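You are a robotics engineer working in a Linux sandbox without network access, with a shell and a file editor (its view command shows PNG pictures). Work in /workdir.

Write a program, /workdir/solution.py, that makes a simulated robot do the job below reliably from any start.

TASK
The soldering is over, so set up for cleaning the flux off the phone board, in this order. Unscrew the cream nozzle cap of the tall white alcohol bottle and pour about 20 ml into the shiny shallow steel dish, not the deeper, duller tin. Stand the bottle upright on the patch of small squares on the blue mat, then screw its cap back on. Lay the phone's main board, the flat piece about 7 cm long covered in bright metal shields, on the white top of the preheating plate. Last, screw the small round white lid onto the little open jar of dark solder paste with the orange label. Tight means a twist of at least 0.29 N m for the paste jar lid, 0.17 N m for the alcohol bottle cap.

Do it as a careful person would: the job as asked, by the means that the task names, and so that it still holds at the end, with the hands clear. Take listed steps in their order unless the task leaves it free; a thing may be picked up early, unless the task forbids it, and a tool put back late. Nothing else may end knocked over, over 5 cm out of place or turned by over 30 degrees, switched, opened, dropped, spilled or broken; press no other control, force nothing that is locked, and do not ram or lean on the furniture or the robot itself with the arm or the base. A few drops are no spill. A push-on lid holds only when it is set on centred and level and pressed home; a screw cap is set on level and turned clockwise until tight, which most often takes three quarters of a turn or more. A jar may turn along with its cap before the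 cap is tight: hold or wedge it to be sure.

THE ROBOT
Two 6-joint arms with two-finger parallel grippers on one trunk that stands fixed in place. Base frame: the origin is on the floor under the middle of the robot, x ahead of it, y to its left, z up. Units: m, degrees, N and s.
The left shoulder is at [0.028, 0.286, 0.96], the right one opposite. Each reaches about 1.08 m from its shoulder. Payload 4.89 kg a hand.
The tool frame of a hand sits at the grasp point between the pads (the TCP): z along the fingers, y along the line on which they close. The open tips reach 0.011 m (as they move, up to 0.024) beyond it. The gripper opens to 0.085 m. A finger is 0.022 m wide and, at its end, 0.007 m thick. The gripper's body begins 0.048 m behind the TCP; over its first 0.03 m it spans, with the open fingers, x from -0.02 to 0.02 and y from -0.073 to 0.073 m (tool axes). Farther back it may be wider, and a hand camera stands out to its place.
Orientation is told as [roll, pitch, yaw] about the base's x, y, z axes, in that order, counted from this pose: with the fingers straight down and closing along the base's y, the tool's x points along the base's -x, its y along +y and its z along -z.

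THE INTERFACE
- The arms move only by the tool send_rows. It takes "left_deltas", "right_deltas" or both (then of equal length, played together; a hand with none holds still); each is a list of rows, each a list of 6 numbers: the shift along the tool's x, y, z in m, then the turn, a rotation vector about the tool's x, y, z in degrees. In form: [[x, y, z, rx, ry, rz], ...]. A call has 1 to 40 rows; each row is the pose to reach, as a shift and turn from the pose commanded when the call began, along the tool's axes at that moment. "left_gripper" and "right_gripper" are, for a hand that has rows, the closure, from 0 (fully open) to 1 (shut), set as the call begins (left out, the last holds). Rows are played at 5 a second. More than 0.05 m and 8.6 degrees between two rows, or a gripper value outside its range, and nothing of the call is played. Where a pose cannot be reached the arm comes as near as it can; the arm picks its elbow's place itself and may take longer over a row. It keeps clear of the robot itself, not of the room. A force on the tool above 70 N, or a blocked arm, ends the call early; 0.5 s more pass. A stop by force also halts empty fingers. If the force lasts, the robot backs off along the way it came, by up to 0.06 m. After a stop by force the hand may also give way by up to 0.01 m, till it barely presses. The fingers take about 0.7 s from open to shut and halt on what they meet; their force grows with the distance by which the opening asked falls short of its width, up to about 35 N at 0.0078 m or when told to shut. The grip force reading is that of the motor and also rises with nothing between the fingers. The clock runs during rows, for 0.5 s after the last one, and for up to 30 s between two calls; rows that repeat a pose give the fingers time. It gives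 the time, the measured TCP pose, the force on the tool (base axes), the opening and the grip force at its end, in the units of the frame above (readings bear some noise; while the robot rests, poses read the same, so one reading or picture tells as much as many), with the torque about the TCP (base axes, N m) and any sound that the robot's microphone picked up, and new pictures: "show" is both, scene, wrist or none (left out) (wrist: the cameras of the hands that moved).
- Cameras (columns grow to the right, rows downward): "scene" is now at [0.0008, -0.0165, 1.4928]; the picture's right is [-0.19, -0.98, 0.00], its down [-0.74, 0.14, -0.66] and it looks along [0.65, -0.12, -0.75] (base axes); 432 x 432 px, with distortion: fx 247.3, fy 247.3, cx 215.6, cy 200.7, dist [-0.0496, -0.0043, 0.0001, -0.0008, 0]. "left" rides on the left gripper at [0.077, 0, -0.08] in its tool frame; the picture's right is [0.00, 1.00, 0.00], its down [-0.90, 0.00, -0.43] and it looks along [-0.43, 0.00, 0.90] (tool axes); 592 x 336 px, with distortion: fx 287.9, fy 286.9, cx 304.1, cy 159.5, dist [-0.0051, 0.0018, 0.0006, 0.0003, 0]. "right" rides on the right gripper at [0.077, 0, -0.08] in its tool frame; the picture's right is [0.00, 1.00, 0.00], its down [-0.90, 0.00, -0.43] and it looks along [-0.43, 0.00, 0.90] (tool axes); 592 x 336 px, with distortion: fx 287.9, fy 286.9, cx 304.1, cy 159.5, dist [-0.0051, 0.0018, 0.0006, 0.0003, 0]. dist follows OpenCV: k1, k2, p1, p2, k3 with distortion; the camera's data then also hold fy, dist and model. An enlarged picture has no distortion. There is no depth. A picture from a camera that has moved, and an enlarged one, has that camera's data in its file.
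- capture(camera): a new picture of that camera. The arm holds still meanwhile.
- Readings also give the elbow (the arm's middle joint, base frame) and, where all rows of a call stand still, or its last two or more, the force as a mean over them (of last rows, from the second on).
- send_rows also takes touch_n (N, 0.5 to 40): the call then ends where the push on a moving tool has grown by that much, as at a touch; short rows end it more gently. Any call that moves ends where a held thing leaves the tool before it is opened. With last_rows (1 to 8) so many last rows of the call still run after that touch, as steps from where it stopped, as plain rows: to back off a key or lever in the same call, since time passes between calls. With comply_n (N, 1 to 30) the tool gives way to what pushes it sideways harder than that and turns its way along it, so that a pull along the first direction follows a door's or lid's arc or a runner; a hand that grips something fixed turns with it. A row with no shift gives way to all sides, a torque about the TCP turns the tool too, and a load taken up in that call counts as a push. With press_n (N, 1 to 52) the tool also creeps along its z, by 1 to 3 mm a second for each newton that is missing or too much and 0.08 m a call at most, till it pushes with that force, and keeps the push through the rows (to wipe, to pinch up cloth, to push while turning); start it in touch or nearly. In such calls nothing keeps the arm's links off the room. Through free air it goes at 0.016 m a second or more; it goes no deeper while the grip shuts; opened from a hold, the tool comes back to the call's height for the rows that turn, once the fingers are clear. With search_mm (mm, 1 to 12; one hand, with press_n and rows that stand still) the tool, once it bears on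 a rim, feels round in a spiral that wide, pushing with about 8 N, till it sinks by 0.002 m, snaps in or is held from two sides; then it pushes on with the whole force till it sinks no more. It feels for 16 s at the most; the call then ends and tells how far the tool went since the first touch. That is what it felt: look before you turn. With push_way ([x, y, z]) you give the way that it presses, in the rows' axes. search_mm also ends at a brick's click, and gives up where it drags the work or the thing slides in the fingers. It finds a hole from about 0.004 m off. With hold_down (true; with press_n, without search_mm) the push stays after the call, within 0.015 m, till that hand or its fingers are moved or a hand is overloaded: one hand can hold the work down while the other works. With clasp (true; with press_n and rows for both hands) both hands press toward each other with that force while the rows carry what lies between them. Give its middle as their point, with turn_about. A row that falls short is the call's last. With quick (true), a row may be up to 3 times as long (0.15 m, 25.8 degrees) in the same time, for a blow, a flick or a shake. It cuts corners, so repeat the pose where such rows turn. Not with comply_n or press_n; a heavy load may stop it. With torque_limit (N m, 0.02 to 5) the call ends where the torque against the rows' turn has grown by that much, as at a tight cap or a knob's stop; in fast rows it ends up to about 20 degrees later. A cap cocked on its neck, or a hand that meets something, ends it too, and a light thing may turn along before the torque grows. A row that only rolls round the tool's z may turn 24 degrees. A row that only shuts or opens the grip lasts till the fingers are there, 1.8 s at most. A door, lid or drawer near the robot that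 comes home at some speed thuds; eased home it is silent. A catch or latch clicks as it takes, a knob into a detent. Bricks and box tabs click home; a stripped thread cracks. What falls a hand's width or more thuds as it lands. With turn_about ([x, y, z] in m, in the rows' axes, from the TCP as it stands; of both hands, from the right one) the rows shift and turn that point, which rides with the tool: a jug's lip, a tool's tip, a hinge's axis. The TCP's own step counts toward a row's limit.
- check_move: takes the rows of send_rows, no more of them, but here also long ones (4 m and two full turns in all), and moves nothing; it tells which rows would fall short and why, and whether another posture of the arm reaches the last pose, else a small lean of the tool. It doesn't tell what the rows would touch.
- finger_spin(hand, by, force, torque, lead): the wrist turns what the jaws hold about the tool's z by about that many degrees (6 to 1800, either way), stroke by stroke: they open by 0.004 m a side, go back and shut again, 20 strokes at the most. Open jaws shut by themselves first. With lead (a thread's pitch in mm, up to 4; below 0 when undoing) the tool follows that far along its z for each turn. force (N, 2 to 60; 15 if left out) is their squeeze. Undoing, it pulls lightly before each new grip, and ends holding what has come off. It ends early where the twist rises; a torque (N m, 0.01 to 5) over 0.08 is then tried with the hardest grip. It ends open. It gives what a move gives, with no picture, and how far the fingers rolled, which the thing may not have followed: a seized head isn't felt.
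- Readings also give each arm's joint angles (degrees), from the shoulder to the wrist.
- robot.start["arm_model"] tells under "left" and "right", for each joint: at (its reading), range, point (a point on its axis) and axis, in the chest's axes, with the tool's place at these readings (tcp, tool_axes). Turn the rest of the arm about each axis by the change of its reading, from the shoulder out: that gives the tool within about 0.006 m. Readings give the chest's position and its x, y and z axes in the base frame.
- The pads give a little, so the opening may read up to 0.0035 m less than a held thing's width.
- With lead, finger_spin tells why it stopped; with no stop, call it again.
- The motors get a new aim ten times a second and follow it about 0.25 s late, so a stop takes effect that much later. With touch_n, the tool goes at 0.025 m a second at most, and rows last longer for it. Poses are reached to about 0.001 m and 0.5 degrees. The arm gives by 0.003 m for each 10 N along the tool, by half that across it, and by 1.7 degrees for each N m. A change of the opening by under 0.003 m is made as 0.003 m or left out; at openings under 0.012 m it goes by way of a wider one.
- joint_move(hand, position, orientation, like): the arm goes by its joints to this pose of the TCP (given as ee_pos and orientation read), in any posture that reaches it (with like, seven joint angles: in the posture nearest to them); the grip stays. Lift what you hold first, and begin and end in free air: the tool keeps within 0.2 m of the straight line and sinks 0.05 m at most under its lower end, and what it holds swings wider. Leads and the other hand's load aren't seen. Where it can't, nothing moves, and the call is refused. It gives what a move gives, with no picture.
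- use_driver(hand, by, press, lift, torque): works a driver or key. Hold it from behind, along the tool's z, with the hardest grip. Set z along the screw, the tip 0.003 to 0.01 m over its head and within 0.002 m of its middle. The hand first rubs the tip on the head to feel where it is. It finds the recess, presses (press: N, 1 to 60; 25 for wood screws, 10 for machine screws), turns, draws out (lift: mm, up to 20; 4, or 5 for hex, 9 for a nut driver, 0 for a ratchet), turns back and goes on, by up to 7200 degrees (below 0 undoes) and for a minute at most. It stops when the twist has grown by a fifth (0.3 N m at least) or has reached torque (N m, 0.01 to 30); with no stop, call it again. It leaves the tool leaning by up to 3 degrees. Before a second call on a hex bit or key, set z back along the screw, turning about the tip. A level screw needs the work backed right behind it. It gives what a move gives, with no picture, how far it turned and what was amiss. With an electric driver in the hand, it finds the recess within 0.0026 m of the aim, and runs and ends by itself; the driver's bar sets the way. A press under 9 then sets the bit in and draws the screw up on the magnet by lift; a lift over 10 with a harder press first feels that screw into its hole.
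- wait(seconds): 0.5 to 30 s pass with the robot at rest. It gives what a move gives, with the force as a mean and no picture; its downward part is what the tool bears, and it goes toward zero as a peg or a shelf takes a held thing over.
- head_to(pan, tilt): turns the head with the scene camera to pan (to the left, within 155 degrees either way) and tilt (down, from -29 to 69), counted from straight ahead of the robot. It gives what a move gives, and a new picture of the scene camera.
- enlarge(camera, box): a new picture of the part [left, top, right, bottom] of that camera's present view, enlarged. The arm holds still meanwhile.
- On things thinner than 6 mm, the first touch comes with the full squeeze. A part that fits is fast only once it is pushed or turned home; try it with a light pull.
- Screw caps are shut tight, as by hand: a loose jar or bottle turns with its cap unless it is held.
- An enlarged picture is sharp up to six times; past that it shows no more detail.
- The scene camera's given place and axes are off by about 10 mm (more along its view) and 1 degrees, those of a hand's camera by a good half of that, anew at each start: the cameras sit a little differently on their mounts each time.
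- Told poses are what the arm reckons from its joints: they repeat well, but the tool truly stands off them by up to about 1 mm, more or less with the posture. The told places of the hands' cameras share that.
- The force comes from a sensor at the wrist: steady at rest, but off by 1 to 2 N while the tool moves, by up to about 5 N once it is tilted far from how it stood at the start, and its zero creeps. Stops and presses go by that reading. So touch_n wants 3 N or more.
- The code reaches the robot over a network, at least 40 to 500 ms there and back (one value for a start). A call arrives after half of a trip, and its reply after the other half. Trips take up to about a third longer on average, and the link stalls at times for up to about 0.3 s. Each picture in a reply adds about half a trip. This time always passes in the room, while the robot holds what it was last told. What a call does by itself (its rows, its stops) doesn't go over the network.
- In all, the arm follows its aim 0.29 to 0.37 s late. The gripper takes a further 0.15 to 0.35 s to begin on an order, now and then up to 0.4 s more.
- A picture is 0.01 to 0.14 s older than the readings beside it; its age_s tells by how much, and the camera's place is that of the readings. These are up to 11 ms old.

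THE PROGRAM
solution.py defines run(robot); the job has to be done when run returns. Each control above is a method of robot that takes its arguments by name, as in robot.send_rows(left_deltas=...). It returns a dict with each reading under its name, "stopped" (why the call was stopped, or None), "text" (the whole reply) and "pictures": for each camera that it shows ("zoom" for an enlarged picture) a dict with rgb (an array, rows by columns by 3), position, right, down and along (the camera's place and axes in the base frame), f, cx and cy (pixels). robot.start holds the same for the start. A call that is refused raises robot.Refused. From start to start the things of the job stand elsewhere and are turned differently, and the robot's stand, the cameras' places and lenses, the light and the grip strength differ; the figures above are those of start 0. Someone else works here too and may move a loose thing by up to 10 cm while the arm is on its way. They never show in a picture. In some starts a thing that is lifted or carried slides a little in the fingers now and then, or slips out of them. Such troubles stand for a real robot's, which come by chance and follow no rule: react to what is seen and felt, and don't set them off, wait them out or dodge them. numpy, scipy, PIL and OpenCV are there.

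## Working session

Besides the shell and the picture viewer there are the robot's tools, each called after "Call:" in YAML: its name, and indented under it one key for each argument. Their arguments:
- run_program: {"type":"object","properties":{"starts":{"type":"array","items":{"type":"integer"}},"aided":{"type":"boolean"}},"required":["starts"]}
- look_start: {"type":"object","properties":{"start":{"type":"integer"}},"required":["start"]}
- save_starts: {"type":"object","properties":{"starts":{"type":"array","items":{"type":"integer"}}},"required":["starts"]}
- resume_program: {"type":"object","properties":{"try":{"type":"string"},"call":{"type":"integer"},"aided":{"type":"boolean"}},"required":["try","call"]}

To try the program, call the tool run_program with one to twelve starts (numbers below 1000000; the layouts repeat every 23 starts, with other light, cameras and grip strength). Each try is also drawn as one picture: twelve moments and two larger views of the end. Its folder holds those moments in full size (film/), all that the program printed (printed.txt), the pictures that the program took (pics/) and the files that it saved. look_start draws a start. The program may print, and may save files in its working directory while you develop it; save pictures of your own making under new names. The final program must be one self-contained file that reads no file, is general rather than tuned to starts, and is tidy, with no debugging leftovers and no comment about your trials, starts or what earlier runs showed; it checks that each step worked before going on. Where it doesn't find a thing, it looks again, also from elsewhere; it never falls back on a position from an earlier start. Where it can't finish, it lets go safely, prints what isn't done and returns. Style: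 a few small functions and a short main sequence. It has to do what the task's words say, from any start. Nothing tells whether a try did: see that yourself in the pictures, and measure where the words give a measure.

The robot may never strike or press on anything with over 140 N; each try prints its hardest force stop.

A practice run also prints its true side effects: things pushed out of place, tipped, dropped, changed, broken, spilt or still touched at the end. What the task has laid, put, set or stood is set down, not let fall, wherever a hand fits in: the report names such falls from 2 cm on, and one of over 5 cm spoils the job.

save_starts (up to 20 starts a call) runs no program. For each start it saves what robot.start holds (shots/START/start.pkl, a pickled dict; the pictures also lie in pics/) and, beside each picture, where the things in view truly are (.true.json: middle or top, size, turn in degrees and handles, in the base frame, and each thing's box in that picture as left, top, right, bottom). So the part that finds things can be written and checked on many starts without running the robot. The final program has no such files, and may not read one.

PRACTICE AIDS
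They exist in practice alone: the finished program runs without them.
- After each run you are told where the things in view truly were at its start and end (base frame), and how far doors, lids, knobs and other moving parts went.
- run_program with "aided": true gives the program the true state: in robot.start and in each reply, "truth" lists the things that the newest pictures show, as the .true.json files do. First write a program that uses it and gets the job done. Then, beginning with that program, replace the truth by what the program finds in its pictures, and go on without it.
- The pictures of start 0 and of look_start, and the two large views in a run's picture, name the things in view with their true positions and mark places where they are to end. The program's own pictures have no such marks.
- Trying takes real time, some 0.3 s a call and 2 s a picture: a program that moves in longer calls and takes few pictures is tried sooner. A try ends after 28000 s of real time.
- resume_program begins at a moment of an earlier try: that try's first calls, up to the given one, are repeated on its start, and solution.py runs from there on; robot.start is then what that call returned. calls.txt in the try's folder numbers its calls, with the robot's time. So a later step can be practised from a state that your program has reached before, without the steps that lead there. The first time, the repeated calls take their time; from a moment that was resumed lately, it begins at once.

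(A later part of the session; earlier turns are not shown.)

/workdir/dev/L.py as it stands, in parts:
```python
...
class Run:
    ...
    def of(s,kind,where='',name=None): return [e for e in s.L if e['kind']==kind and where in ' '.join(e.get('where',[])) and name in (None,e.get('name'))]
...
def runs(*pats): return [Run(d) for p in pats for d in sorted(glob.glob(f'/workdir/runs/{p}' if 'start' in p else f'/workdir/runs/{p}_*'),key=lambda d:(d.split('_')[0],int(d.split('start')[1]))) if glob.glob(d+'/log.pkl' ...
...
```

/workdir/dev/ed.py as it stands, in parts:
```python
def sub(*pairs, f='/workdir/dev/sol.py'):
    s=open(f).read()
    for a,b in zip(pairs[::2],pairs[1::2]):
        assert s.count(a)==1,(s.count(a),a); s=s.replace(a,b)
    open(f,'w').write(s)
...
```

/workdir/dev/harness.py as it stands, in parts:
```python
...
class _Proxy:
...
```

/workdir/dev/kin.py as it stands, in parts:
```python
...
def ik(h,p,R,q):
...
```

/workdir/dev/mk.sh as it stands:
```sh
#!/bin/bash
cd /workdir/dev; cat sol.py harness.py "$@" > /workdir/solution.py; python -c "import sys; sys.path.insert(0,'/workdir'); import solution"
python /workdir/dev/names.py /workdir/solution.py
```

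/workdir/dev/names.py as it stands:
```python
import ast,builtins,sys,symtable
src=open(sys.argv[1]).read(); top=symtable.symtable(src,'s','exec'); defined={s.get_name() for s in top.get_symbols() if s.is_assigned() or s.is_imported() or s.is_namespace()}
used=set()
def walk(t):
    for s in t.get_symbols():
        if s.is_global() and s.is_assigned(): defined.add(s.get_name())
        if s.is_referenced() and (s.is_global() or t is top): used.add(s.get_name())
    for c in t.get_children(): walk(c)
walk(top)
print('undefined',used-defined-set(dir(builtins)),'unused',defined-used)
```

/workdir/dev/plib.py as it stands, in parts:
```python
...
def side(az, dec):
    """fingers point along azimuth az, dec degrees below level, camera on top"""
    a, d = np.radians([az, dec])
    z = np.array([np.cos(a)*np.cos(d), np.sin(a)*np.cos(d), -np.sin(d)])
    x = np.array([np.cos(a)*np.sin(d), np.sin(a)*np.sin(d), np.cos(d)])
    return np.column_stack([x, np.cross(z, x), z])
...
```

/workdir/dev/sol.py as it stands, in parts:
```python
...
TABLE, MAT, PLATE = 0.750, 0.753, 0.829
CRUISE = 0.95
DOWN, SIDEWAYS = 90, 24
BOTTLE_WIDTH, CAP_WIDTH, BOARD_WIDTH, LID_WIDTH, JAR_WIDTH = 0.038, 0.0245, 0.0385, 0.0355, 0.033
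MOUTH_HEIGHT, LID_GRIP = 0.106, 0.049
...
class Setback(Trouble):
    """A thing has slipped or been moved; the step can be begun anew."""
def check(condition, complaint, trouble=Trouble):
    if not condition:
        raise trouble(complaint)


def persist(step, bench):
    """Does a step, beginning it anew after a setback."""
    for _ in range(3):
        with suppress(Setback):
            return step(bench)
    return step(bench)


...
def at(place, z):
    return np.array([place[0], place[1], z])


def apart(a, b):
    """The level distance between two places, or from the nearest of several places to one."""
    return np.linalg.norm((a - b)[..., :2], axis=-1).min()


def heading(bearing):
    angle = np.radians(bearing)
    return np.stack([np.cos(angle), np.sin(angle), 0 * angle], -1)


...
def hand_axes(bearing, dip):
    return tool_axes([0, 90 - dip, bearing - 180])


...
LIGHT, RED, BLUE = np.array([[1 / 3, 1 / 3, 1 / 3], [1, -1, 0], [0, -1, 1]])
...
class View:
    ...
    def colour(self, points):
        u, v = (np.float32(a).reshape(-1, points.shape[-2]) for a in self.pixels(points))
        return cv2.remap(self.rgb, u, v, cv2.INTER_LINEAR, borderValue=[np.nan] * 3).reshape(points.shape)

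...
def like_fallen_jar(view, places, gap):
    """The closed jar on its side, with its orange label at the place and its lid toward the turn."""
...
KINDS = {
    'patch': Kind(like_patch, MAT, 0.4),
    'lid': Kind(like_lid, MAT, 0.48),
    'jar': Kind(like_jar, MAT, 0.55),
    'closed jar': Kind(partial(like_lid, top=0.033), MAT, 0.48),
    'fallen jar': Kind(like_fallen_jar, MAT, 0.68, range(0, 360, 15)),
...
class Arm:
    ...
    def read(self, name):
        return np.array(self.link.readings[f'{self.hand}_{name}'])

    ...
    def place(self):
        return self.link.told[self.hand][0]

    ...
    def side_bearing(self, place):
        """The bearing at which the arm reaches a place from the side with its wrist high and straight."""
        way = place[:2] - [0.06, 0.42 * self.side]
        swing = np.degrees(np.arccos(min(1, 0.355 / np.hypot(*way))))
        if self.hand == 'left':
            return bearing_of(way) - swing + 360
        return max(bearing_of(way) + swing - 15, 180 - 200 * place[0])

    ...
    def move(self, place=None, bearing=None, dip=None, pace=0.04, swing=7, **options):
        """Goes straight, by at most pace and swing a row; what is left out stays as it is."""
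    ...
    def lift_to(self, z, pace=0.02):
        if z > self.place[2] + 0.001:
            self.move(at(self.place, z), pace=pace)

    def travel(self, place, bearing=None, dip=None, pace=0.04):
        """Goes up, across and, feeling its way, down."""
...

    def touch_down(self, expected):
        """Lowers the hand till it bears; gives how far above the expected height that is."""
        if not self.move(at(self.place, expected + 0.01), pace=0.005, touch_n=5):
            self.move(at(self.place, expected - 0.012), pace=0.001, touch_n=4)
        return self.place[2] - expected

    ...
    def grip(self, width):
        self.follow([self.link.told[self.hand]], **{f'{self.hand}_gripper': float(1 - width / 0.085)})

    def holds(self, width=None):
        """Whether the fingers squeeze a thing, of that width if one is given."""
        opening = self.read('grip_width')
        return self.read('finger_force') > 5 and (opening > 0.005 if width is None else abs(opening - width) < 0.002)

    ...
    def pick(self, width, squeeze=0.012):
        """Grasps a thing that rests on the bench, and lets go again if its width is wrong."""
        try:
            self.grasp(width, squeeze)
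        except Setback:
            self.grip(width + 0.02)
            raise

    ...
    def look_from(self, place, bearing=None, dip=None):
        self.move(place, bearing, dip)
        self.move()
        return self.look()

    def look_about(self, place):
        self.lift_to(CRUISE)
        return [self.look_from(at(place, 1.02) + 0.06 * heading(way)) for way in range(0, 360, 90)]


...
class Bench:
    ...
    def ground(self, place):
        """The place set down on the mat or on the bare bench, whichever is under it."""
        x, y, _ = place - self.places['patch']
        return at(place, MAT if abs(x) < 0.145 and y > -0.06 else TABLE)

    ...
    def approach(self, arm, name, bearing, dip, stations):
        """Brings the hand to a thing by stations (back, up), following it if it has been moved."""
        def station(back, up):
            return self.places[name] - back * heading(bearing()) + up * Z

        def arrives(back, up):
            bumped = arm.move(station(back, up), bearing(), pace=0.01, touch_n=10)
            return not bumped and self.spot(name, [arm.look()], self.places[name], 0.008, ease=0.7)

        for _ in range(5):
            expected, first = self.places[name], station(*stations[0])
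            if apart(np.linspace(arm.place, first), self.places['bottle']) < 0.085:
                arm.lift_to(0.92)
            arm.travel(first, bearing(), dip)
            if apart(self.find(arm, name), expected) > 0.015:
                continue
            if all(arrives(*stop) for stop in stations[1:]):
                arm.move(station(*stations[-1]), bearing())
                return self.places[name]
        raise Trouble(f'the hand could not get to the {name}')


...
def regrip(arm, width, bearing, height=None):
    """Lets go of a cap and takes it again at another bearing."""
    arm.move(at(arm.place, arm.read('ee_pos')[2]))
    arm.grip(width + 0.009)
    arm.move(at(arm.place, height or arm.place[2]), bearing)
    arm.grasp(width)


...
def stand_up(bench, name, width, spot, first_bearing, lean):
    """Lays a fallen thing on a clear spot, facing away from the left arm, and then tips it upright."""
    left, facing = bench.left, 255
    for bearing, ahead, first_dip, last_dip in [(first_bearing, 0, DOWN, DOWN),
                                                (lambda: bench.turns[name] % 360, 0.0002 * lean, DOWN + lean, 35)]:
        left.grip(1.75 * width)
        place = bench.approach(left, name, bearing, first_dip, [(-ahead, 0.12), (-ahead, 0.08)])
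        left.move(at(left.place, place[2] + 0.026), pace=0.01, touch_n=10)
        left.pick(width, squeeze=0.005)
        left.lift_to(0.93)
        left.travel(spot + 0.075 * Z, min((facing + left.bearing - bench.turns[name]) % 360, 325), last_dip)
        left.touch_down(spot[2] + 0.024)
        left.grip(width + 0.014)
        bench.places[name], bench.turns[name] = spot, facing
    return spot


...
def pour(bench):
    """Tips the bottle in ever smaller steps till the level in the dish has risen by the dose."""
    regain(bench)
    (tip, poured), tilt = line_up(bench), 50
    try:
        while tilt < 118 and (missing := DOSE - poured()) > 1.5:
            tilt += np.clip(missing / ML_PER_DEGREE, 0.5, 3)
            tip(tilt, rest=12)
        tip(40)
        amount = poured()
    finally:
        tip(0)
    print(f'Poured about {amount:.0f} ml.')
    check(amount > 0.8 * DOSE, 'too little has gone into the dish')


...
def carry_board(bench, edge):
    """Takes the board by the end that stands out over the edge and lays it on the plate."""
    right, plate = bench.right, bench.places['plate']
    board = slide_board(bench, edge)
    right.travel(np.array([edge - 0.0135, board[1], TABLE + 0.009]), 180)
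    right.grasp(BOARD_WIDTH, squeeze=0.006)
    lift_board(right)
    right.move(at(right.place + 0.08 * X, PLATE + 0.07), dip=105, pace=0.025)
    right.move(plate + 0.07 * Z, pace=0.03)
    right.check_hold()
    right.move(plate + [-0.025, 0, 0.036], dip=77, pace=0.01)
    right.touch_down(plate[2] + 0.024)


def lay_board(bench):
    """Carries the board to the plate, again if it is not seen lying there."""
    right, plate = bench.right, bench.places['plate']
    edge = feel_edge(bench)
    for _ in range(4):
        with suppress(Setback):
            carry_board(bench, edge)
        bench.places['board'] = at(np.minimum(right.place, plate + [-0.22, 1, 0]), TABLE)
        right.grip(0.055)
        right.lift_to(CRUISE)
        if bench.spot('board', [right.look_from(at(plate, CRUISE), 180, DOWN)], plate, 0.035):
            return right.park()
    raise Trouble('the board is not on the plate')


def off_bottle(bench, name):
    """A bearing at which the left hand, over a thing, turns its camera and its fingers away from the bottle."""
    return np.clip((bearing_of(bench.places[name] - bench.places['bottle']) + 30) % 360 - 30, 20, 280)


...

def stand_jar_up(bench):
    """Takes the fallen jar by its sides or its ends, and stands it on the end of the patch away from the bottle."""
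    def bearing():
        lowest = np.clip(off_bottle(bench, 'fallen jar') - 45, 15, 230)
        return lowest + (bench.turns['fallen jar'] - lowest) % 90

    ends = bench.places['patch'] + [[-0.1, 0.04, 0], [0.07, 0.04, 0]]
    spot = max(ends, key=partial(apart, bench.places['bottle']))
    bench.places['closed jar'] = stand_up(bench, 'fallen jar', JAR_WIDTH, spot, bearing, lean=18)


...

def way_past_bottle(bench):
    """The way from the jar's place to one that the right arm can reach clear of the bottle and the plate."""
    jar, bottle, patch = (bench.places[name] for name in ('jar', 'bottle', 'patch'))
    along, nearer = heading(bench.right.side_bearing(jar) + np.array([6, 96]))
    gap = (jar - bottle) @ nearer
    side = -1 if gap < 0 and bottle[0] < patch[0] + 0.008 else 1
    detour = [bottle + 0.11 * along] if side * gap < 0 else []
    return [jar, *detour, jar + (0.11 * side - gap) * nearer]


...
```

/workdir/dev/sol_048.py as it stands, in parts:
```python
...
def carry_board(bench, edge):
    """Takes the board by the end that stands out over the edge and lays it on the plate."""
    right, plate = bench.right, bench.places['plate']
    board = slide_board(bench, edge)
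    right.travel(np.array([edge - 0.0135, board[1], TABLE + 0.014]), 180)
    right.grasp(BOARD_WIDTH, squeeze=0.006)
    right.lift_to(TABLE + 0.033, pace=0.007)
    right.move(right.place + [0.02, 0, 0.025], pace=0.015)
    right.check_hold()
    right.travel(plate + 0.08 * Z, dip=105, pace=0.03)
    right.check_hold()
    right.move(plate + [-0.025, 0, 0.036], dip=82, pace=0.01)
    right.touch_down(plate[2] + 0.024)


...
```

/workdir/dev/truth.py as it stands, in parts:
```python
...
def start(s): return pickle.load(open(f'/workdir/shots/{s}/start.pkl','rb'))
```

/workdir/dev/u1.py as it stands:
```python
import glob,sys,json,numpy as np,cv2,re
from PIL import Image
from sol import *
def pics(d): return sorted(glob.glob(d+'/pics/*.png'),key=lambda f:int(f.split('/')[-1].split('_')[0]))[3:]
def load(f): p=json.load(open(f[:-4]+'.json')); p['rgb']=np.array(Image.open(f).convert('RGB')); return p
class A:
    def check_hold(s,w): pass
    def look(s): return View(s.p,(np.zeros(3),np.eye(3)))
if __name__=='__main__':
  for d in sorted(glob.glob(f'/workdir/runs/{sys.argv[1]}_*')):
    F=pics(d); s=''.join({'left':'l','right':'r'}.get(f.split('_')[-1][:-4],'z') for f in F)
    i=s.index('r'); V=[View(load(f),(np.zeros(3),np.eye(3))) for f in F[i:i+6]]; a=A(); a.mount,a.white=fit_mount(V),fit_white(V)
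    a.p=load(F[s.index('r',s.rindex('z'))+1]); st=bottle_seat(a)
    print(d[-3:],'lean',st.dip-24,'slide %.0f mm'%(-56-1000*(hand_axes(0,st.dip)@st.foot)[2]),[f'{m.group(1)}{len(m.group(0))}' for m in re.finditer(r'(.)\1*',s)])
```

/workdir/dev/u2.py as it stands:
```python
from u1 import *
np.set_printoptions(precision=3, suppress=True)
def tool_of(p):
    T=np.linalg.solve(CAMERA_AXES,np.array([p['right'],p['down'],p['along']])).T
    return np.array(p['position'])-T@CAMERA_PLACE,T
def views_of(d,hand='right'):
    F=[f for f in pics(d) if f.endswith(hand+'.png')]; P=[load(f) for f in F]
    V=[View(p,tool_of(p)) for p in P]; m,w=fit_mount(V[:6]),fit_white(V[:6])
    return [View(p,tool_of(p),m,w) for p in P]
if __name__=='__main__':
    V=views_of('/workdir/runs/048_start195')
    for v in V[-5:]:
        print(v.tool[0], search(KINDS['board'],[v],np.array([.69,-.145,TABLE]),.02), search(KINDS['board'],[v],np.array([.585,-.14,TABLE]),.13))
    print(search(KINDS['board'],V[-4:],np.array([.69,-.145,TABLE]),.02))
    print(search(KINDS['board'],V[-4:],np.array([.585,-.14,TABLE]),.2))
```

```bash
cd /workdir/dev && cp sol_048.py ../solution.py; python u1.py 053 | cut -c1-120; tail -22 ../runs/053_start205/calls.txt | tr '\n' ';'; echo; grep -n "^def" kin.py; python - <<'E'
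from u2 import *
d='/workdir/runs/053_start198'; F=pics(d); i=max(k for k,f in enumerate(F) if 'right' in f); F=F[i+1:]
print(len(F))
ims=[]
for f in F:
    p=load(f); t,T=tool_of(p); im=cv2.resize(p['rgb'][:,100:500],(240,202))
    cv2.putText(im,f"{f.split('/')[-1][:3]} {t[0]*1e3:.0f} {t[1]*1e3:.0f} {t[2]*1e3:.0f}",(2,12),0,.42,(255,255,0),1); ims.append(im)
ims=ims[:49]
while len(ims)%7: ims.append(0*ims[0])
Image.fromarray(np.vstack([np.hstack(ims[k:k+7]) for k in range(0,len(ims),7)])).save('/tmp/b.png')
E
sed -n '290,400p' ../runs/053_start198/calls.txt | awk '{printf "%s:%s%s ", $1, $2, ($4=="capture"?"C":"")}'
```

```text
196 lean 0 slide 0 mm ['l6', 'r9', 'l3', 'r3', 'l2', 'z19', 'l3', 'r20', 'l7']
197 lean 0 slide 1 mm ['l6', 'r9', 'l3', 'r3', 'l2', 'z18', 'l3', 'r23', 'l7']
198 lean 0 slide 0 mm ['l6', 'r9', 'l3', 'r3', 'l2', 'z18', 'l3', 'r23', 'l32']
199 lean 0 slide 1 mm ['l6', 'r9', 'l3', 'r3', 'l2', 'z18', 'l3', 'r14', 'l7']
200 lean 0 slide 9 mm ['l6', 'r9', 'l3', 'r3', 'l2', 'z20', 'l3', 'r14', 'l7']
201 lean 0 slide 0 mm ['l6', 'r9', 'l3', 'r3', 'l2', 'z20', 'l3', 'r17', 'l7']
202 lean 0 slide 1 mm ['l6', 'r9', 'l3', 'r3', 'l2', 'z20', 'l3', 'r17', 'l7']
203 lean 8 slide 24 mm ['l6', 'r9', 'l3', 'r3', 'l2', 'z18', 'l3', 'r17', 'l7']
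204 lean 0 slide 2 mm ['l6', 'r9', 'l3', 'r3', 'l2', 'z20', 'l3', 'r17', 'l7']
205 lean 0 slide 0 mm ['l6', 'r9', 'l3', 'r3', 'l2', 'z19', 'l3', 'r13']
206 lean 0 slide 0 mm ['l6', 'r9', 'l3', 'r3', 'l2', 'z20', 'l3', 'r17', 'l7']
207 lean 4 slide 17 mm ['l6', 'r9', 'l3', 'r3', 'l2', 'z16', 'l3', 'r27', 'l7']
245 424.5 s send_rows;246 425.4 s send_rows;247 427.1 s send_rows;248 429.3 s send_rows;249 429.4 s capture;250 430.9 s send_rows;251 432.5 s send_rows;252 432.6 s capture;253 434.4 s send_rows;254 437.1 s send_rows;255 439.0 s send_rows;256 439.9 s send_rows;257 443.3 s send_rows;258 444.2 s send_rows;259 445.6 s send_rows;260 447.3 s send_rows;261 448.9 s wait;262 450.4 s send_rows;263 452.0 s wait;264 453.3 s send_rows;265 455.2 s send_rows;266 456.6 s send_rows;
5:def fk(h,q):
12:def fk2(h,q):
18:def ik(h,p,R,q):
32
290:529.5 291:529.8C 292:531.6 293:533.2 294:533.5C 295:535.4 296:538.3 297:540.1 298:541.1 299:544.3 300:545.4 301:546.9 302:548.7 303:550.0 304:551.0 305:551.3C 306:554.6 307:556.0 308:558.9 309:563.6 310:563.9C 311:569.7 312:569.9C 313:572.7 314:573.0C 315:574.1 316:575.6 317:578.1 318:580.1 319:583.5 320:583.7C 321:584.9 322:585.2C 323:586.4 324:587.4 325:590.1 326:593.3 327:594.3 328:595.8 329:597.4 330:599.1 331:600.1 332:601.6 333:603.4 334:604.9 335:606.6 336:608.2 337:609.3 338:610.9 339:612.8 340:614.2 341:615.9 342:617.6 343:618.6 344:620.0 345:621.9 346:623.3 347:625.0 348:626.6 349:627.7 350:629.1 351:631.0 352:632.6 353:634.3 354:635.9 355:637.0 356:638.5 357:640.4 358:641.8 359:643.5 360:645.1 361:647.2 362:648.3 363:648.5C 364:650.1 365:652.1 366:653.6 367:655.5 368:657.5 369:659.0 370:660.0 371:660.3C 372:661.9 373:662.9 374:663.2C 375:664.7 376:665.9 377:666.1C 378:667.8 379:668.8 380:669.0C 381:674.6 382:675.8 383:682.5 384:682.8C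 385:685.4 386:685.6C 387:686.9 388:689.9 389:695.7 390:698.1 391:707.0 392:712.0 393:714.6 394:717.4 395:718.4 396:719.9 397:721.4 398:723.2 399:726.3 400:727.3 
```

View /tmp/b.png

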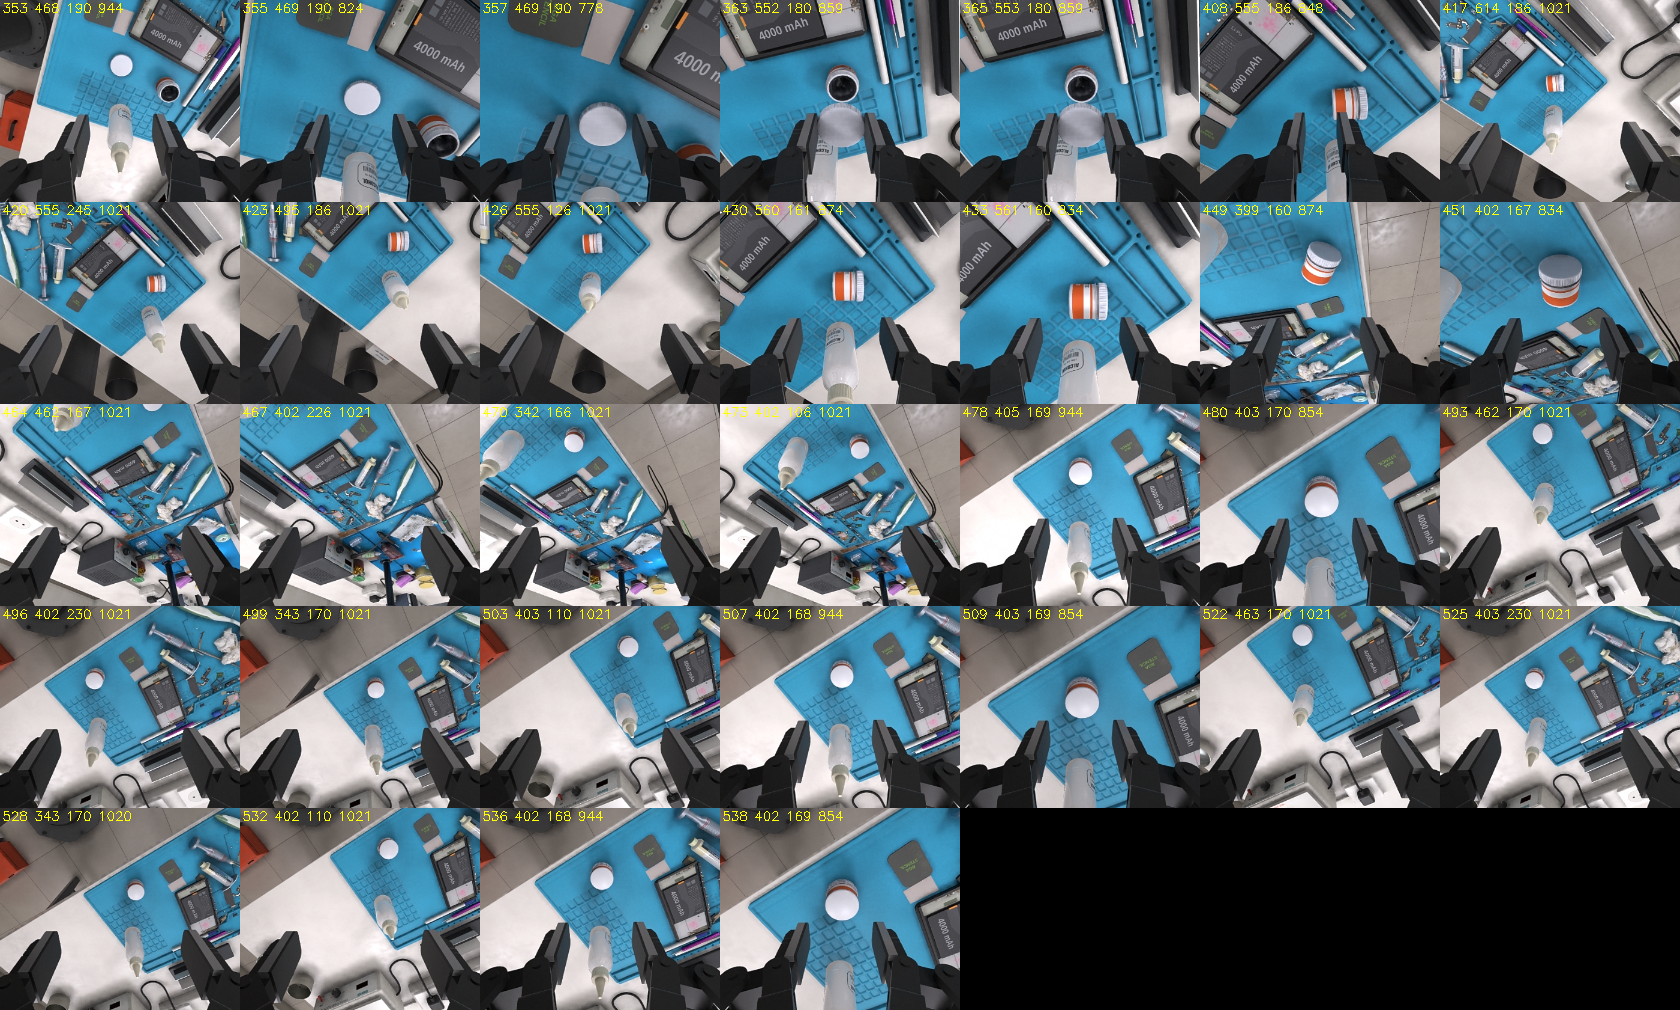

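```bash
cd /workdir/dev && sed -n '400,422p' ../runs/053_start198/calls.txt | awk '{printf "%s:%s%s ", $1, $2, ($4=="capture"?"C":"")}'; echo; sed -n 1,30p kin.py | cut -c1-170; python - <<'E'
from u2 import *
for d in sorted(glob.glob('/workdir/runs/053_*')):
    V=views_of(d); out=[]
    grid = np.array(list(itertools.product(range(-2, 20), range(-16, 17), [-7]))) / 1000
    for a,b in zip(V,V[1:]):
        if a.tool[0][2]<.765:
            P=[np.nan_to_num(v.colour(v.tool[0]+grid)@LIGHT) for v in (a,b)]; out.append(round(np.corrcoef(*P)[0,1],2))
    print(d[-3:],*out,'|',' '.join(f'{v.tool[0][2]*1e3-750:.0f}' for v in V[14:]))
E
```

```text
400:727.3 401:727.6C 402:730.3 403:730.6C 404:731.8 405:734.8 406:736.4 407:738.0 408:739.0 409:740.5 410:742.5 411:744.0 412:745.8 413:747.7 414:749.2 415:750.3 416:750.5C 417:752.1 418:753.1 419:753.4C 420:755.0 421:756.0 422:756.3C 
import numpy as np, pickle
from scipy.spatial.transform import Rotation as Rot
np.set_printoptions(precision=4, suppress=True, linewidth=200)
M=pickle.load(open('/workdir/shots/0/start.pkl','rb'))['arm_model']
def fk(h,q):
    m=M[h]; P=np.array(m['point']+[m['tcp']]); A=np.array(m['axis'])
    for j in range(7):
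        if j==2: continue
        R=Rot.from_rotvec(np.radians(q[j]-m['at'][j])*A[j]); P[j+1:]=P[j]+R.apply(P[j+1:]-P[j]); 
        if j<6: A[j+1:]=R.apply(A[j+1:])
    return P+[0,0,0.96]
def fk2(h,q):
    m=M[h]; P=np.array(m['point']+[m['tcp']]); A=np.array(m['axis']); T=np.array(m['tool_axes']).T
    for j in range(7):
        if j==2: continue
        R=Rot.from_rotvec(np.radians(q[j]-m['at'][j])*A[j]).as_matrix(); P[j+1:]=P[j]+(P[j+1:]-P[j])@R.T; T=R@T; A[j+1:]=A[j+1:]@R.T
    return P+[0,0,0.96],A,T
def ik(h,p,R,q):
    q=np.array(q,float); idx=[0,1,3,4,5,6]
    for _ in range(60):
        P,A,T=fk2(h,q); e=np.r_[p-P[-1],.3*Rot.from_matrix(R@T.T).as_rotvec()]
        if np.linalg.norm(e)<1e-4: break
        J=np.array([np.r_[np.cross(A[j],P[-1]-P[j]),.3*A[j]] for j in idx]).T
        d=np.degrees(np.linalg.solve(J.T@J+1e-4*np.eye(6),J.T@e)); q[idx]+=d/max(1,np.abs(d).max()/10)
    return q,P,np.linalg.norm(e)
196 0.9 | 59 59 93 110 60 110 110 60 32 110 60 32 111 61 33 10 69 200
197 0.87 | 59 60 94 110 61 32 110 60 32 110 60 32 111 60 32 110 60 32 9 68 201
198 0.9 | 60 59 93 111 61 33 110 60 32 110 61 32 110 61 33 110 60 32 9 68 200
199 0.88 | 60 60 94 111 60 33 111 60 32 9 68 200
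200 0.85 | 68 59 94 111 61 32 110 60 33 9 69 200
201 0.89 | 60 60 94 111 61 33 110 60 32 111 60 33 10 68 200
202 0.87 | 60 60 94 110 60 32 110 60 32 110 61 32 9 68 200
203 0.87 | 83 60 94 110 60 32 111 61 32 111 60 32 9 68 200
204 0.91 | 57 57 92 107 57 29 107 57 29 107 57 29 6 65 197
205 0.87 | 60 59 94 111 62 33 110 60 32 9 68
206 0.89 | 59 59 94 110 60 110 110 60 33 111 61 32 9 69 200
207 0.14 0.77 | 73 59 93 111 62 33 110 60 32 110 60 32 9 68 198 110 110 60 32 111 60 32 9 68 200
```

```bash
cd /workdir/dev && python - <<'E'
from kin import *
from sol import hand_axes
q0=[-12.9,10.5,0,97.7,108.2,90,-12.9]
for dip in (77,82,85):
  for z in (.853,.95):
    q=np.array(q0)
    for x in np.arange(.6,.92,.002):
        q,P,e=ik('right',np.array([x,-.06,z]),hand_axes(180,dip),q)
        if e>1e-3: break
    print('dip',dip,'z',z,'reach ends at x',round(x,3))
E
python - <<'E'
s=open('/workdir/dev/sol.py').read()
def sub(a,b):
    global s
    assert s.count(a)==1,a
    s=s.replace(a,b)
sub("dip=77, pace=0.01)","dip=82, pace=0.01)")
sub("""        right.grip(0.055)
        right.lift_to(CRUISE)
""","""        right.grip(0.055)
        right.move(at(right.place, CRUISE), dip=DOWN, pace=0.02)
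""")
sub("    for _ in range(3):\n        with suppress(Setback):\n            return step","    for _ in range(5):\n        with suppress(Setback):\n            return step")
sub('''    def touch_down(self, expected):''','''    def carry(self, place, bearing, dip):
        """Travels with a small thing, high if it has far to go."""
        if apart(self.place, place) > 0.04:
            self.lift_to(CRUISE)
        self.travel(place, bearing, dip, pace=0.025)

    def touch_down(self, expected):''')
sub('''    def look_about(self, place):
        self.lift_to(CRUISE)
        return [self.look_from(at(place, 1.02) + 0.06 * heading(way)) for way in range(0, 360, 90)]''',
'''    def look_about(self, place, dip=None):
        self.lift_to(CRUISE)
        return [self.look_from(at(place, 1.02) + 0.06 * heading(way), dip=dip) for way in range(0, 360, 90)]''')
sub('''        left.lift_to(0.93)
        left.travel(spot + 0.075 * Z,''','''        left.carry(spot + 0.075 * Z,''')
sub(s[s.index("def stand_jar_up"):s.index("def way_past_bottle")],'''def clear_end(bench):
    """The end of the patch that is farther from the bottle."""
    return max(bench.places['patch'] + [[-0.1, 0.04, 0], [0.07, 0.04, 0]], key=partial(apart, bench.places['bottle']))


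def stand_jar_up(bench):
    """Takes the fallen jar by its sides or its ends, and stands it up."""
    def bearing():
        lowest = np.clip(off_bottle(bench, 'fallen jar') - 45, 15, 230)
        return lowest + (bench.turns['fallen jar'] - lowest) % 90

    bench.places['closed jar'] = stand_up(bench, 'fallen jar', JAR_WIDTH, clear_end(bench), bearing, lean=18)


def lay_jar_over(bench):
    """Lays the jar, which is held by its foot, on its side."""
    left, spot = bench.left, clear_end(bench)
    regrip(left, JAR_WIDTH, left.bearing, left.place[2] - 0.008)
    left.carry(spot + 0.075 * Z, left.side_bearing(spot), 28)
    left.touch_down(MAT + 0.03)
    left.grip(JAR_WIDTH + 0.017)


def retake_jar(bench):
    """Picks the dropped jar up by its lid again and brings it back over its place."""
    left = bench.left
    below = bench.ground(left.place)
    left.grip(0.085)
    views = left.look_about(below, DOWN)
    if bench.spot('fallen jar', views, below, 0.15):
        stand_jar_up(bench)
    else:
        check(bench.spot('closed jar', views, below, 0.15), 'the jar has fallen and is not to be seen')
    left.grip(LID_WIDTH + 0.012)
    jar = bench.approach(left, 'closed jar', lambda: off_bottle(bench, 'closed jar'), DOWN, [(0, 0.19), (0, 0.1)])
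    left.travel(jar + LID_GRIP * Z)
    left.grip(LID_WIDTH - 0.012)
    if left.holds(JAR_WIDTH - 0.001):
        lay_jar_over(bench)
        raise Setback('the jar stood on its lid')
    left.pick(LID_WIDTH)
    left.carry(at(bench.places['jar'], jar[2] + 0.095), off_bottle(bench, 'jar'), DOWN)


''')
open('/workdir/dev/sol.py','w').write(s)
E
python - <<'E'
from L import *
W=[];J=[]
for r in runs('047','049'):
    for e in r.of('call','grasp'):
        w=' '.join(e['where'])
        if 'retake_jar' in w and 'stand_up' not in w: W.append(e['left_grip_width'])
        if w.split(' grasp')[0].split(' ')[-1].startswith('hold_jar'): J.append(e['right_grip_width'])
print('lid',min(W),max(W),'jar',min(J),max(J))
E
cat > x15.py <<'E'

# practice of the recoveries: the harness itself drops the cap and stands the jar on its lid
def _invert(bench):
    left, spot, here = bench.left, clear_end(bench), bench.left.place
    left.lift_to(.95); left.travel(spot + .06 * Z, left.side_bearing(spot), 28); left.touch_down(MAT + .035); left.grip(.05)
    kind = KINDS['fallen jar']
    KINDS['fallen jar'] = kind._replace(like=lambda v, p, g: like_fallen_jar(v, np.c_[p[:, :3] + .006 * heading(p[:, 3]), p[:, 3] + 180], g))
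    bench.places['fallen jar'], bench.turns['fallen jar'] = spot, left.bearing
    try: stand_jar_up(bench)
    finally: KINDS['fallen jar'] = kind
    left.lift_to(.95); print('inverted', _Proxy.n, end='; ')
_hold, _regain = hold_jar, regain
_done = set()
def hold_jar(bench):
    if 'a' not in _done and bench.left.holds(): _done.add('a'); _invert(bench)
    _hold(bench)
def regain(bench):
    if 'c' not in _done:
        _done.add('c'); left = bench.left
        p = bench.places['patch']; left.travel(max(p + [[-.05, -.02, .08], [.05, -.02, .08]], key=partial(apart, bench.places['jar'])), _rng.uniform(100, 280), 50); left.grip(.04)
    _regain(bench)
_run0 = _run
def _run(robot):
    global _rng
    _rng = np.random.default_rng(int(abs(robot.start['left_ee_pos'][0]) * 1e4))
    _run0(robot)
E
./mk.sh x15.py; awk 'length>120' sol.py
```

```text
dip 77 z 0.853 reach ends at x 0.844
dip 77 z 0.95 reach ends at x 0.818
dip 82 z 0.853 reach ends at x 0.868
dip 82 z 0.95 reach ends at x 0.842
dip 85 z 0.853 reach ends at x 0.882
dip 85 z 0.95 reach ends at x 0.856
lid 0.0352 0.0361 jar 0.0328 0.0333
undefined set() unused set()
```

```bash
cd /workdir/dev && sed -i 's/(missing := DOSE - poured()) > 1.5:/(missing := DOSE - poured()) > 1:/' sol.py && grep -n "missing :=" sol.py && ./mk.sh x15.py
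```

```text
754:        while tilt < 118 and (missing := DOSE - poured()) > 1:
undefined set() unused set()
```

Call:
run_program:
  starts: [198,205,142,185]
  aided: true

```text
start 198: the program ran to its end; ended at 781 s after 411 calls; force stops 0; side effects: paste jar tipped; paste jar was pushed out of place; paste jar/cap is still touched; picture: runs/054_start198/film.png
truly, at the start (base frame, m): alcohol bottle middle [0.382, -0.08, 0.803], turned 175.0 degrees; steel dipping dish middle [0.499, -0.215, 0.764], turned 19.0 degrees; mat screw grid top [0.499, 0.124, 0.753], turned -90.0 degrees; phone main board middle [0.491, -0.118, 0.751], turned -42.0 degrees; preheating plate top top [0.755, -0.11, 0.829], turned -90.0 degrees; solder paste jar middle [0.555, 0.186, 0.768], turned 95.0 degrees; marker pen middle [0.603, 0.222, 0.757], turned -1.0 degrees; marker pen cap middle [0.603, 0.272, 0.757], turned -1.0 degrees; tweezers arm middle [0.627, 0.261, 0.757], turned to -0.0 degrees (shut 0.0, open 3.0); purple screwdriver middle [0.621, 0.253, 0.757], turned 2.0 degrees; tweezers middle [0.627, 0.268, 0.754], turned -177.0 degrees; iron stand middle [0.685, 0.215, 0.772], turned -90.0 degrees; opened phone middle [0.529, 0.268, 0.757], turned -91.0 degrees; phone battery middle [0.517, 0.27, 0.76], turned -91.0 degrees; vibration motor middle [0.581, 0.307, 0.754], turned -90.0 degrees; proximity sensor middle [0.584, 0.337, 0.754], turned -90.0 degrees
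truly, at the end (base frame, m): alcohol bottle middle [0.506, 0.104, 0.806], turned 167.0 degrees; steel dipping dish middle [0.499, -0.215, 0.764], turned 19.0 degrees; mat screw grid top [0.499, 0.124, 0.753], turned -90.0 degrees; phone main board middle [0.749, -0.109, 0.83], turned 91.0 degrees; preheating plate top top [0.755, -0.11, 0.829], turned -90.0 degrees; solder paste jar middle [0.408, 0.135, 0.881], turned -93.0 degrees; paste jar lid middle [0.404, 0.148, 0.888], turned -59.0 degrees; alcohol bottle cap middle [0.506, 0.104, 0.868], turned 130.0 degrees; stencil case middle [0.412, 0.25, 0.754], turned -90.0 degrees; plastic pry pick middle [0.445, 0.25, 0.753], turned -90.0 degrees; flux syringe cap middle [0.429, 0.31, 0.762], turned 118.0 degrees; earpiece speaker middle [0.454, 0.298, 0.754], turned -89.0 degrees; phone battery middle [0.517, 0.27, 0.76], turned -91.0 degrees; grey screwdriver middle [0.429, 0.343, 0.761], turned 125.0 degrees; opened phone middle [0.529, 0.268, 0.757], turned -91.0 degrees; flux syringe middle [0.462, 0.328, 0.762], turned 118.0 degrees
truly, parts that move: tweezers arm turns from 0 (shut) to 3 (open) degrees: -0 at the start, -0 to -0 on the way, -0 at the end; preheating plate switch turns from 0 (shut) to 44 (open) degrees: -0 at the start, -0 to -0 on the way, -0 at the end; plate temperature dial turns from 0 (shut) to 270 (open) degrees: 0 at the start, 0 to 0 on the way, 0 at the end; focus knob turns from -300 (shut) to 300 (open) degrees: -0.2 at the start, -0.2 to -0.2 on the way, -0.2 at the end
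Poured about 20 ml.
Tightened the cap to 0.33 N m.
Stopped: the left arm fell short. Not done: hold jar, tighten lid, stand jar
AT 406 ['persist:47', 'hold_jar:1127', '_invert:1117', 'travel:426', 'move:415', '<genexpr>:415', 'follow:406', 'play:362', 'check:40']

start 205: the program ran to its end; ended at 982 s after 560 calls; force stops 0; side effects: paste jar tipped; paste jar was pushed out of place; picture: runs/054_start205/film.png
truly, at the start (base frame, m): alcohol bottle middle [0.519, -0.133, 0.803], turned -39.0 degrees; steel dipping dish middle [0.68, 0.01, 0.764], turned -10.0 degrees; mat screw grid top [0.599, 0.174, 0.753], turned -90.0 degrees; phone main board middle [0.585, -0.137, 0.751], turned 166.0 degrees; preheating plate top top [0.855, -0.06, 0.829], turned -90.0 degrees; solder paste jar middle [0.654, 0.229, 0.768], turned -141.0 degrees; alcohol bottle cap middle [0.519, -0.133, 0.865], turned -39.0 degrees; paste jar lid middle [0.57, 0.24, 0.757], turned -90.0 degrees; plastic pry pick middle [0.545, 0.3, 0.753], turned -90.0 degrees; stencil case middle [0.512, 0.3, 0.754], turned -90.0 degrees; phone battery middle [0.617, 0.32, 0.76], turned -91.0 degrees; opened phone middle [0.629, 0.318, 0.757], turned -91.0 degrees; earpiece speaker middle [0.554, 0.348, 0.754], turned -89.0 degrees; marker pen middle [0.703, 0.272, 0.757], turned -1.0 degrees; flux syringe cap middle [0.529, 0.36, 0.762], turned 118.0 degrees; flux syringe middle [0.562, 0.378, 0.762], turned 118.0 degrees
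truly, at the end (base frame, m): alcohol bottle middle [0.603, 0.161, 0.806], turned -13.0 degrees; steel dipping dish middle [0.68, 0.01, 0.764], turned -10.0 degrees; mat screw grid top [0.599, 0.174, 0.753], turned -90.0 degrees; phone main board middle [0.844, -0.061, 0.83], turned 91.0 degrees; preheating plate top top [0.855, -0.06, 0.829], turned -90.0 degrees; solder paste jar middle [0.514, 0.16, 0.77], turned 18.0 degrees; grey screwdriver middle [0.529, 0.393, 0.761], turned 125.0 degrees; flux syringe cap middle [0.529, 0.36, 0.762], turned 118.0 degrees; flux syringe middle [0.562, 0.378, 0.762], turned 118.0 degrees; earpiece speaker middle [0.554, 0.348, 0.754], turned -89.0 degrees; used wick piece middle [0.551, 0.436, 0.753], turned -90.0 degrees; alcohol bottle cap middle [0.603, 0.161, 0.868], turned 80.0 degrees; toothbrush middle [0.525, 0.467, 0.758], turned 129.0 degrees; stencil case middle [0.512, 0.3, 0.754], turned -90.0 degrees; plastic pry pick middle [0.545, 0.3, 0.753], turned -90.0 degrees; phone battery middle [0.617, 0.32, 0.76], turned -91.0 degrees
truly, parts that move: plate temperature dial turns from 0 (shut) to 270 (open) degrees: 0 at the start, 0 to 0 on the way, 0 at the end; preheating plate switch turns from 0 (shut) to 44 (open) degrees: -0 at the start, -0 to -0 on the way, -0 at the end; tweezers arm turns from 0 (shut) to 3 (open) degrees: -0 at the start, -0 to -0 on the way, -0 at the end
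Poured about 19 ml.
Tightened the cap to 0.28 N m.
Stopped: the left hand has no proper hold. Not done: hold jar, tighten lid, stand jar
AT 553 ['persist:48', 'hold_jar:1128', 'hold_jar:992', 'retake_jar:962', 'stand_jar_up:943', 'stand_up:647', 'pick:478', 'grasp:473', 'check_hold:468', 'check:40']

start 142: the program ran to its end; ended at 1078 s after 580 calls; force stops 0; side effects: none; picture: runs/054_start142/film.png
truly, at the start (base frame, m): alcohol bottle middle [0.618, -0.045, 0.803], turned -49.0 degrees; steel dipping dish middle [0.518, -0.038, 0.764], turned -166.0 degrees; mat screw grid top [0.599, 0.124, 0.753], turned -90.0 degrees; phone main board middle [0.607, -0.112, 0.751], turned -17.0 degrees; preheating plate top top [0.855, -0.11, 0.829], turned -90.0 degrees; solder paste jar middle [0.662, 0.127, 0.768], turned 52.0 degrees; scrap tin middle [0.705, -0.21, 0.768], turned -90.0 degrees; scrap shield middle [0.705, -0.224, 0.755], turned 0.0 degrees; scrap shield middle [0.693, -0.203, 0.755], turned -120.0 degrees; paste jar lid middle [0.57, 0.19, 0.757], turned -90.0 degrees; scrap shield middle [0.717, -0.203, 0.755], turned 120.0 degrees; stencil case middle [0.512, 0.25, 0.754], turned -90.0 degrees; plastic pry pick middle [0.545, 0.25, 0.753], turned -90.0 degrees; preheating plate switch middle [0.767, -0.19, 0.775], turned to -0.0 degrees (shut 0.0, open 44.0); flux syringe cap middle [0.529, 0.31, 0.762], turned 118.0 degrees; alcohol bottle cap middle [0.618, -0.045, 0.865], turned -49.0 degrees
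truly, at the end (base frame, m): alcohol bottle middle [0.541, 0.111, 0.806], turned -35.0 degrees; steel dipping dish middle [0.518, -0.038, 0.764], turned -166.0 degrees; mat screw grid top [0.599, 0.124, 0.753], turned -90.0 degrees; phone main board middle [0.845, -0.109, 0.83], turned 91.0 degrees; preheating plate top top [0.855, -0.11, 0.829], turned -90.0 degrees; solder paste jar middle [0.664, 0.127, 0.768], turned 114.0 degrees; grey screwdriver middle [0.529, 0.343, 0.761], turned 125.0 degrees; toothbrush middle [0.525, 0.417, 0.758], turned 129.0 degrees; flux syringe middle [0.562, 0.328, 0.762], turned 118.0 degrees; flux syringe cap middle [0.529, 0.31, 0.762], turned 118.0 degrees; crumpled tissue middle [0.6, 0.44, 0.76]; earpiece speaker middle [0.554, 0.298, 0.754], turned -89.0 degrees; flex cable middle [0.633, 0.339, 0.755], turned -90.0 degrees; stencil case middle [0.512, 0.25, 0.754], turned -90.0 degrees; plastic pry pick middle [0.545, 0.25, 0.753], turned -90.0 degrees; phone battery middle [0.617, 0.27, 0.76], turned -91.0 degrees
truly, parts that move: preheating plate switch turns from 0 (shut) to 44 (open) degrees: -0 at the start, -0 to -0 on the way, -0 at the end; plate temperature dial turns from 0 (shut) to 270 (open) degrees: 0 at the start, 0 to 0 on the way, 0 at the end; tweezers arm turns from 0 (shut) to 3 (open) degrees: -0 at the start, -0 to -0 on the way, -0 at the end; focus knob turns from -300 (shut) to 300 (open) degrees: -0.2 at the start, -0.2 to -0.2 on the way, -0.2 at the end
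Poured about 18 ml.
Tightened the cap to 0.30 N m.
Tightened the lid to 0.41 N m.
The bench is set up.

start 185: the program ran to its end; ended at 1014 s after 584 calls; force stops 0; side effects: none; picture: runs/054_start185/film.png
truly, at the start (base frame, m): alcohol bottle middle [0.499, -0.096, 0.803], turned 145.0 degrees; steel dipping dish middle [0.618, -0.066, 0.764], turned 57.0 degrees; mat screw grid top [0.549, 0.124, 0.753], turned -90.0 degrees; phone main board middle [0.548, -0.175, 0.751], turned -141.0 degrees; preheating plate top top [0.805, -0.11, 0.829], turned -90.0 degrees; solder paste jar middle [0.427, 0.158, 0.769], turned 32.0 degrees; alcohol bottle cap middle [0.499, -0.096, 0.865], turned 145.0 degrees; scrap tin middle [0.655, -0.21, 0.768], turned -90.0 degrees; preheating plate switch middle [0.717, -0.19, 0.775], turned to -0.0 degrees (shut 0.0, open 44.0); scrap shield middle [0.643, -0.203, 0.755], turned -120.0 degrees; scrap shield middle [0.655, -0.224, 0.755], turned 0.0 degrees; scrap shield middle [0.667, -0.203, 0.755], turned 120.0 degrees; plate temperature dial middle [0.72, -0.134, 0.779], turned to 0.0 degrees (shut 0.0, open 270.0); solder mask vial middle [0.672, 0.358, 0.759], turned 1.0 degrees; marker pen cap middle [0.653, 0.272, 0.757], turned -1.0 degrees; boot lead middle [0.669, 0.358, 0.759], turned -91.0 degrees
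truly, at the end (base frame, m): alcohol bottle middle [0.588, 0.105, 0.806], turned 156.0 degrees; steel dipping dish middle [0.618, -0.066, 0.764], turned 57.0 degrees; mat screw grid top [0.549, 0.124, 0.753], turned -90.0 degrees; phone main board middle [0.805, -0.112, 0.83], turned 92.0 degrees; preheating plate top top [0.805, -0.11, 0.829], turned -90.0 degrees; solder paste jar middle [0.427, 0.158, 0.769], turned 11.0 degrees; flux syringe middle [0.512, 0.328, 0.762], turned 118.0 degrees; used wick piece middle [0.501, 0.386, 0.753], turned -90.0 degrees; crumpled tissue middle [0.55, 0.44, 0.76]; toothbrush middle [0.475, 0.417, 0.758], turned 129.0 degrees; steel spatula middle [0.558, 0.407, 0.755], turned 128.0 degrees; grey screwdriver middle [0.479, 0.343, 0.761], turned 125.0 degrees; flux syringe cap middle [0.479, 0.31, 0.762], turned 118.0 degrees; charging board middle [0.577, 0.364, 0.754], turned -90.0 degrees; green film scrap middle [0.587, 0.394, 0.753], turned -90.0 degrees; flex cable middle [0.583, 0.339, 0.755], turned -90.0 degrees
truly, parts that move: preheating plate switch turns from 0 (shut) to 44 (open) degrees: -0 at the start, -0 to -0 on the way, -0 at the end; plate temperature dial turns from 0 (shut) to 270 (open) degrees: 0 at the start, 0 to 0 on the way, 0 at the end; tweezers arm turns from 0 (shut) to 3 (open) degrees: -0 at the start, -0 to -0 on the way, -0 at the end; focus knob turns from -300 (shut) to 300 (open) degrees: -0.2 at the start, -0.2 to -0.2 on the way, -0.2 at the end
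Poured about 20 ml.
Tightened the cap to 0.31 N m.
inverted 439; Tightened the lid to 0.48 N m.
The bench is set up.
```

```bash
cd /workdir/dev && cp sol_048.py ../solution.py
```

```text
(no output)
```

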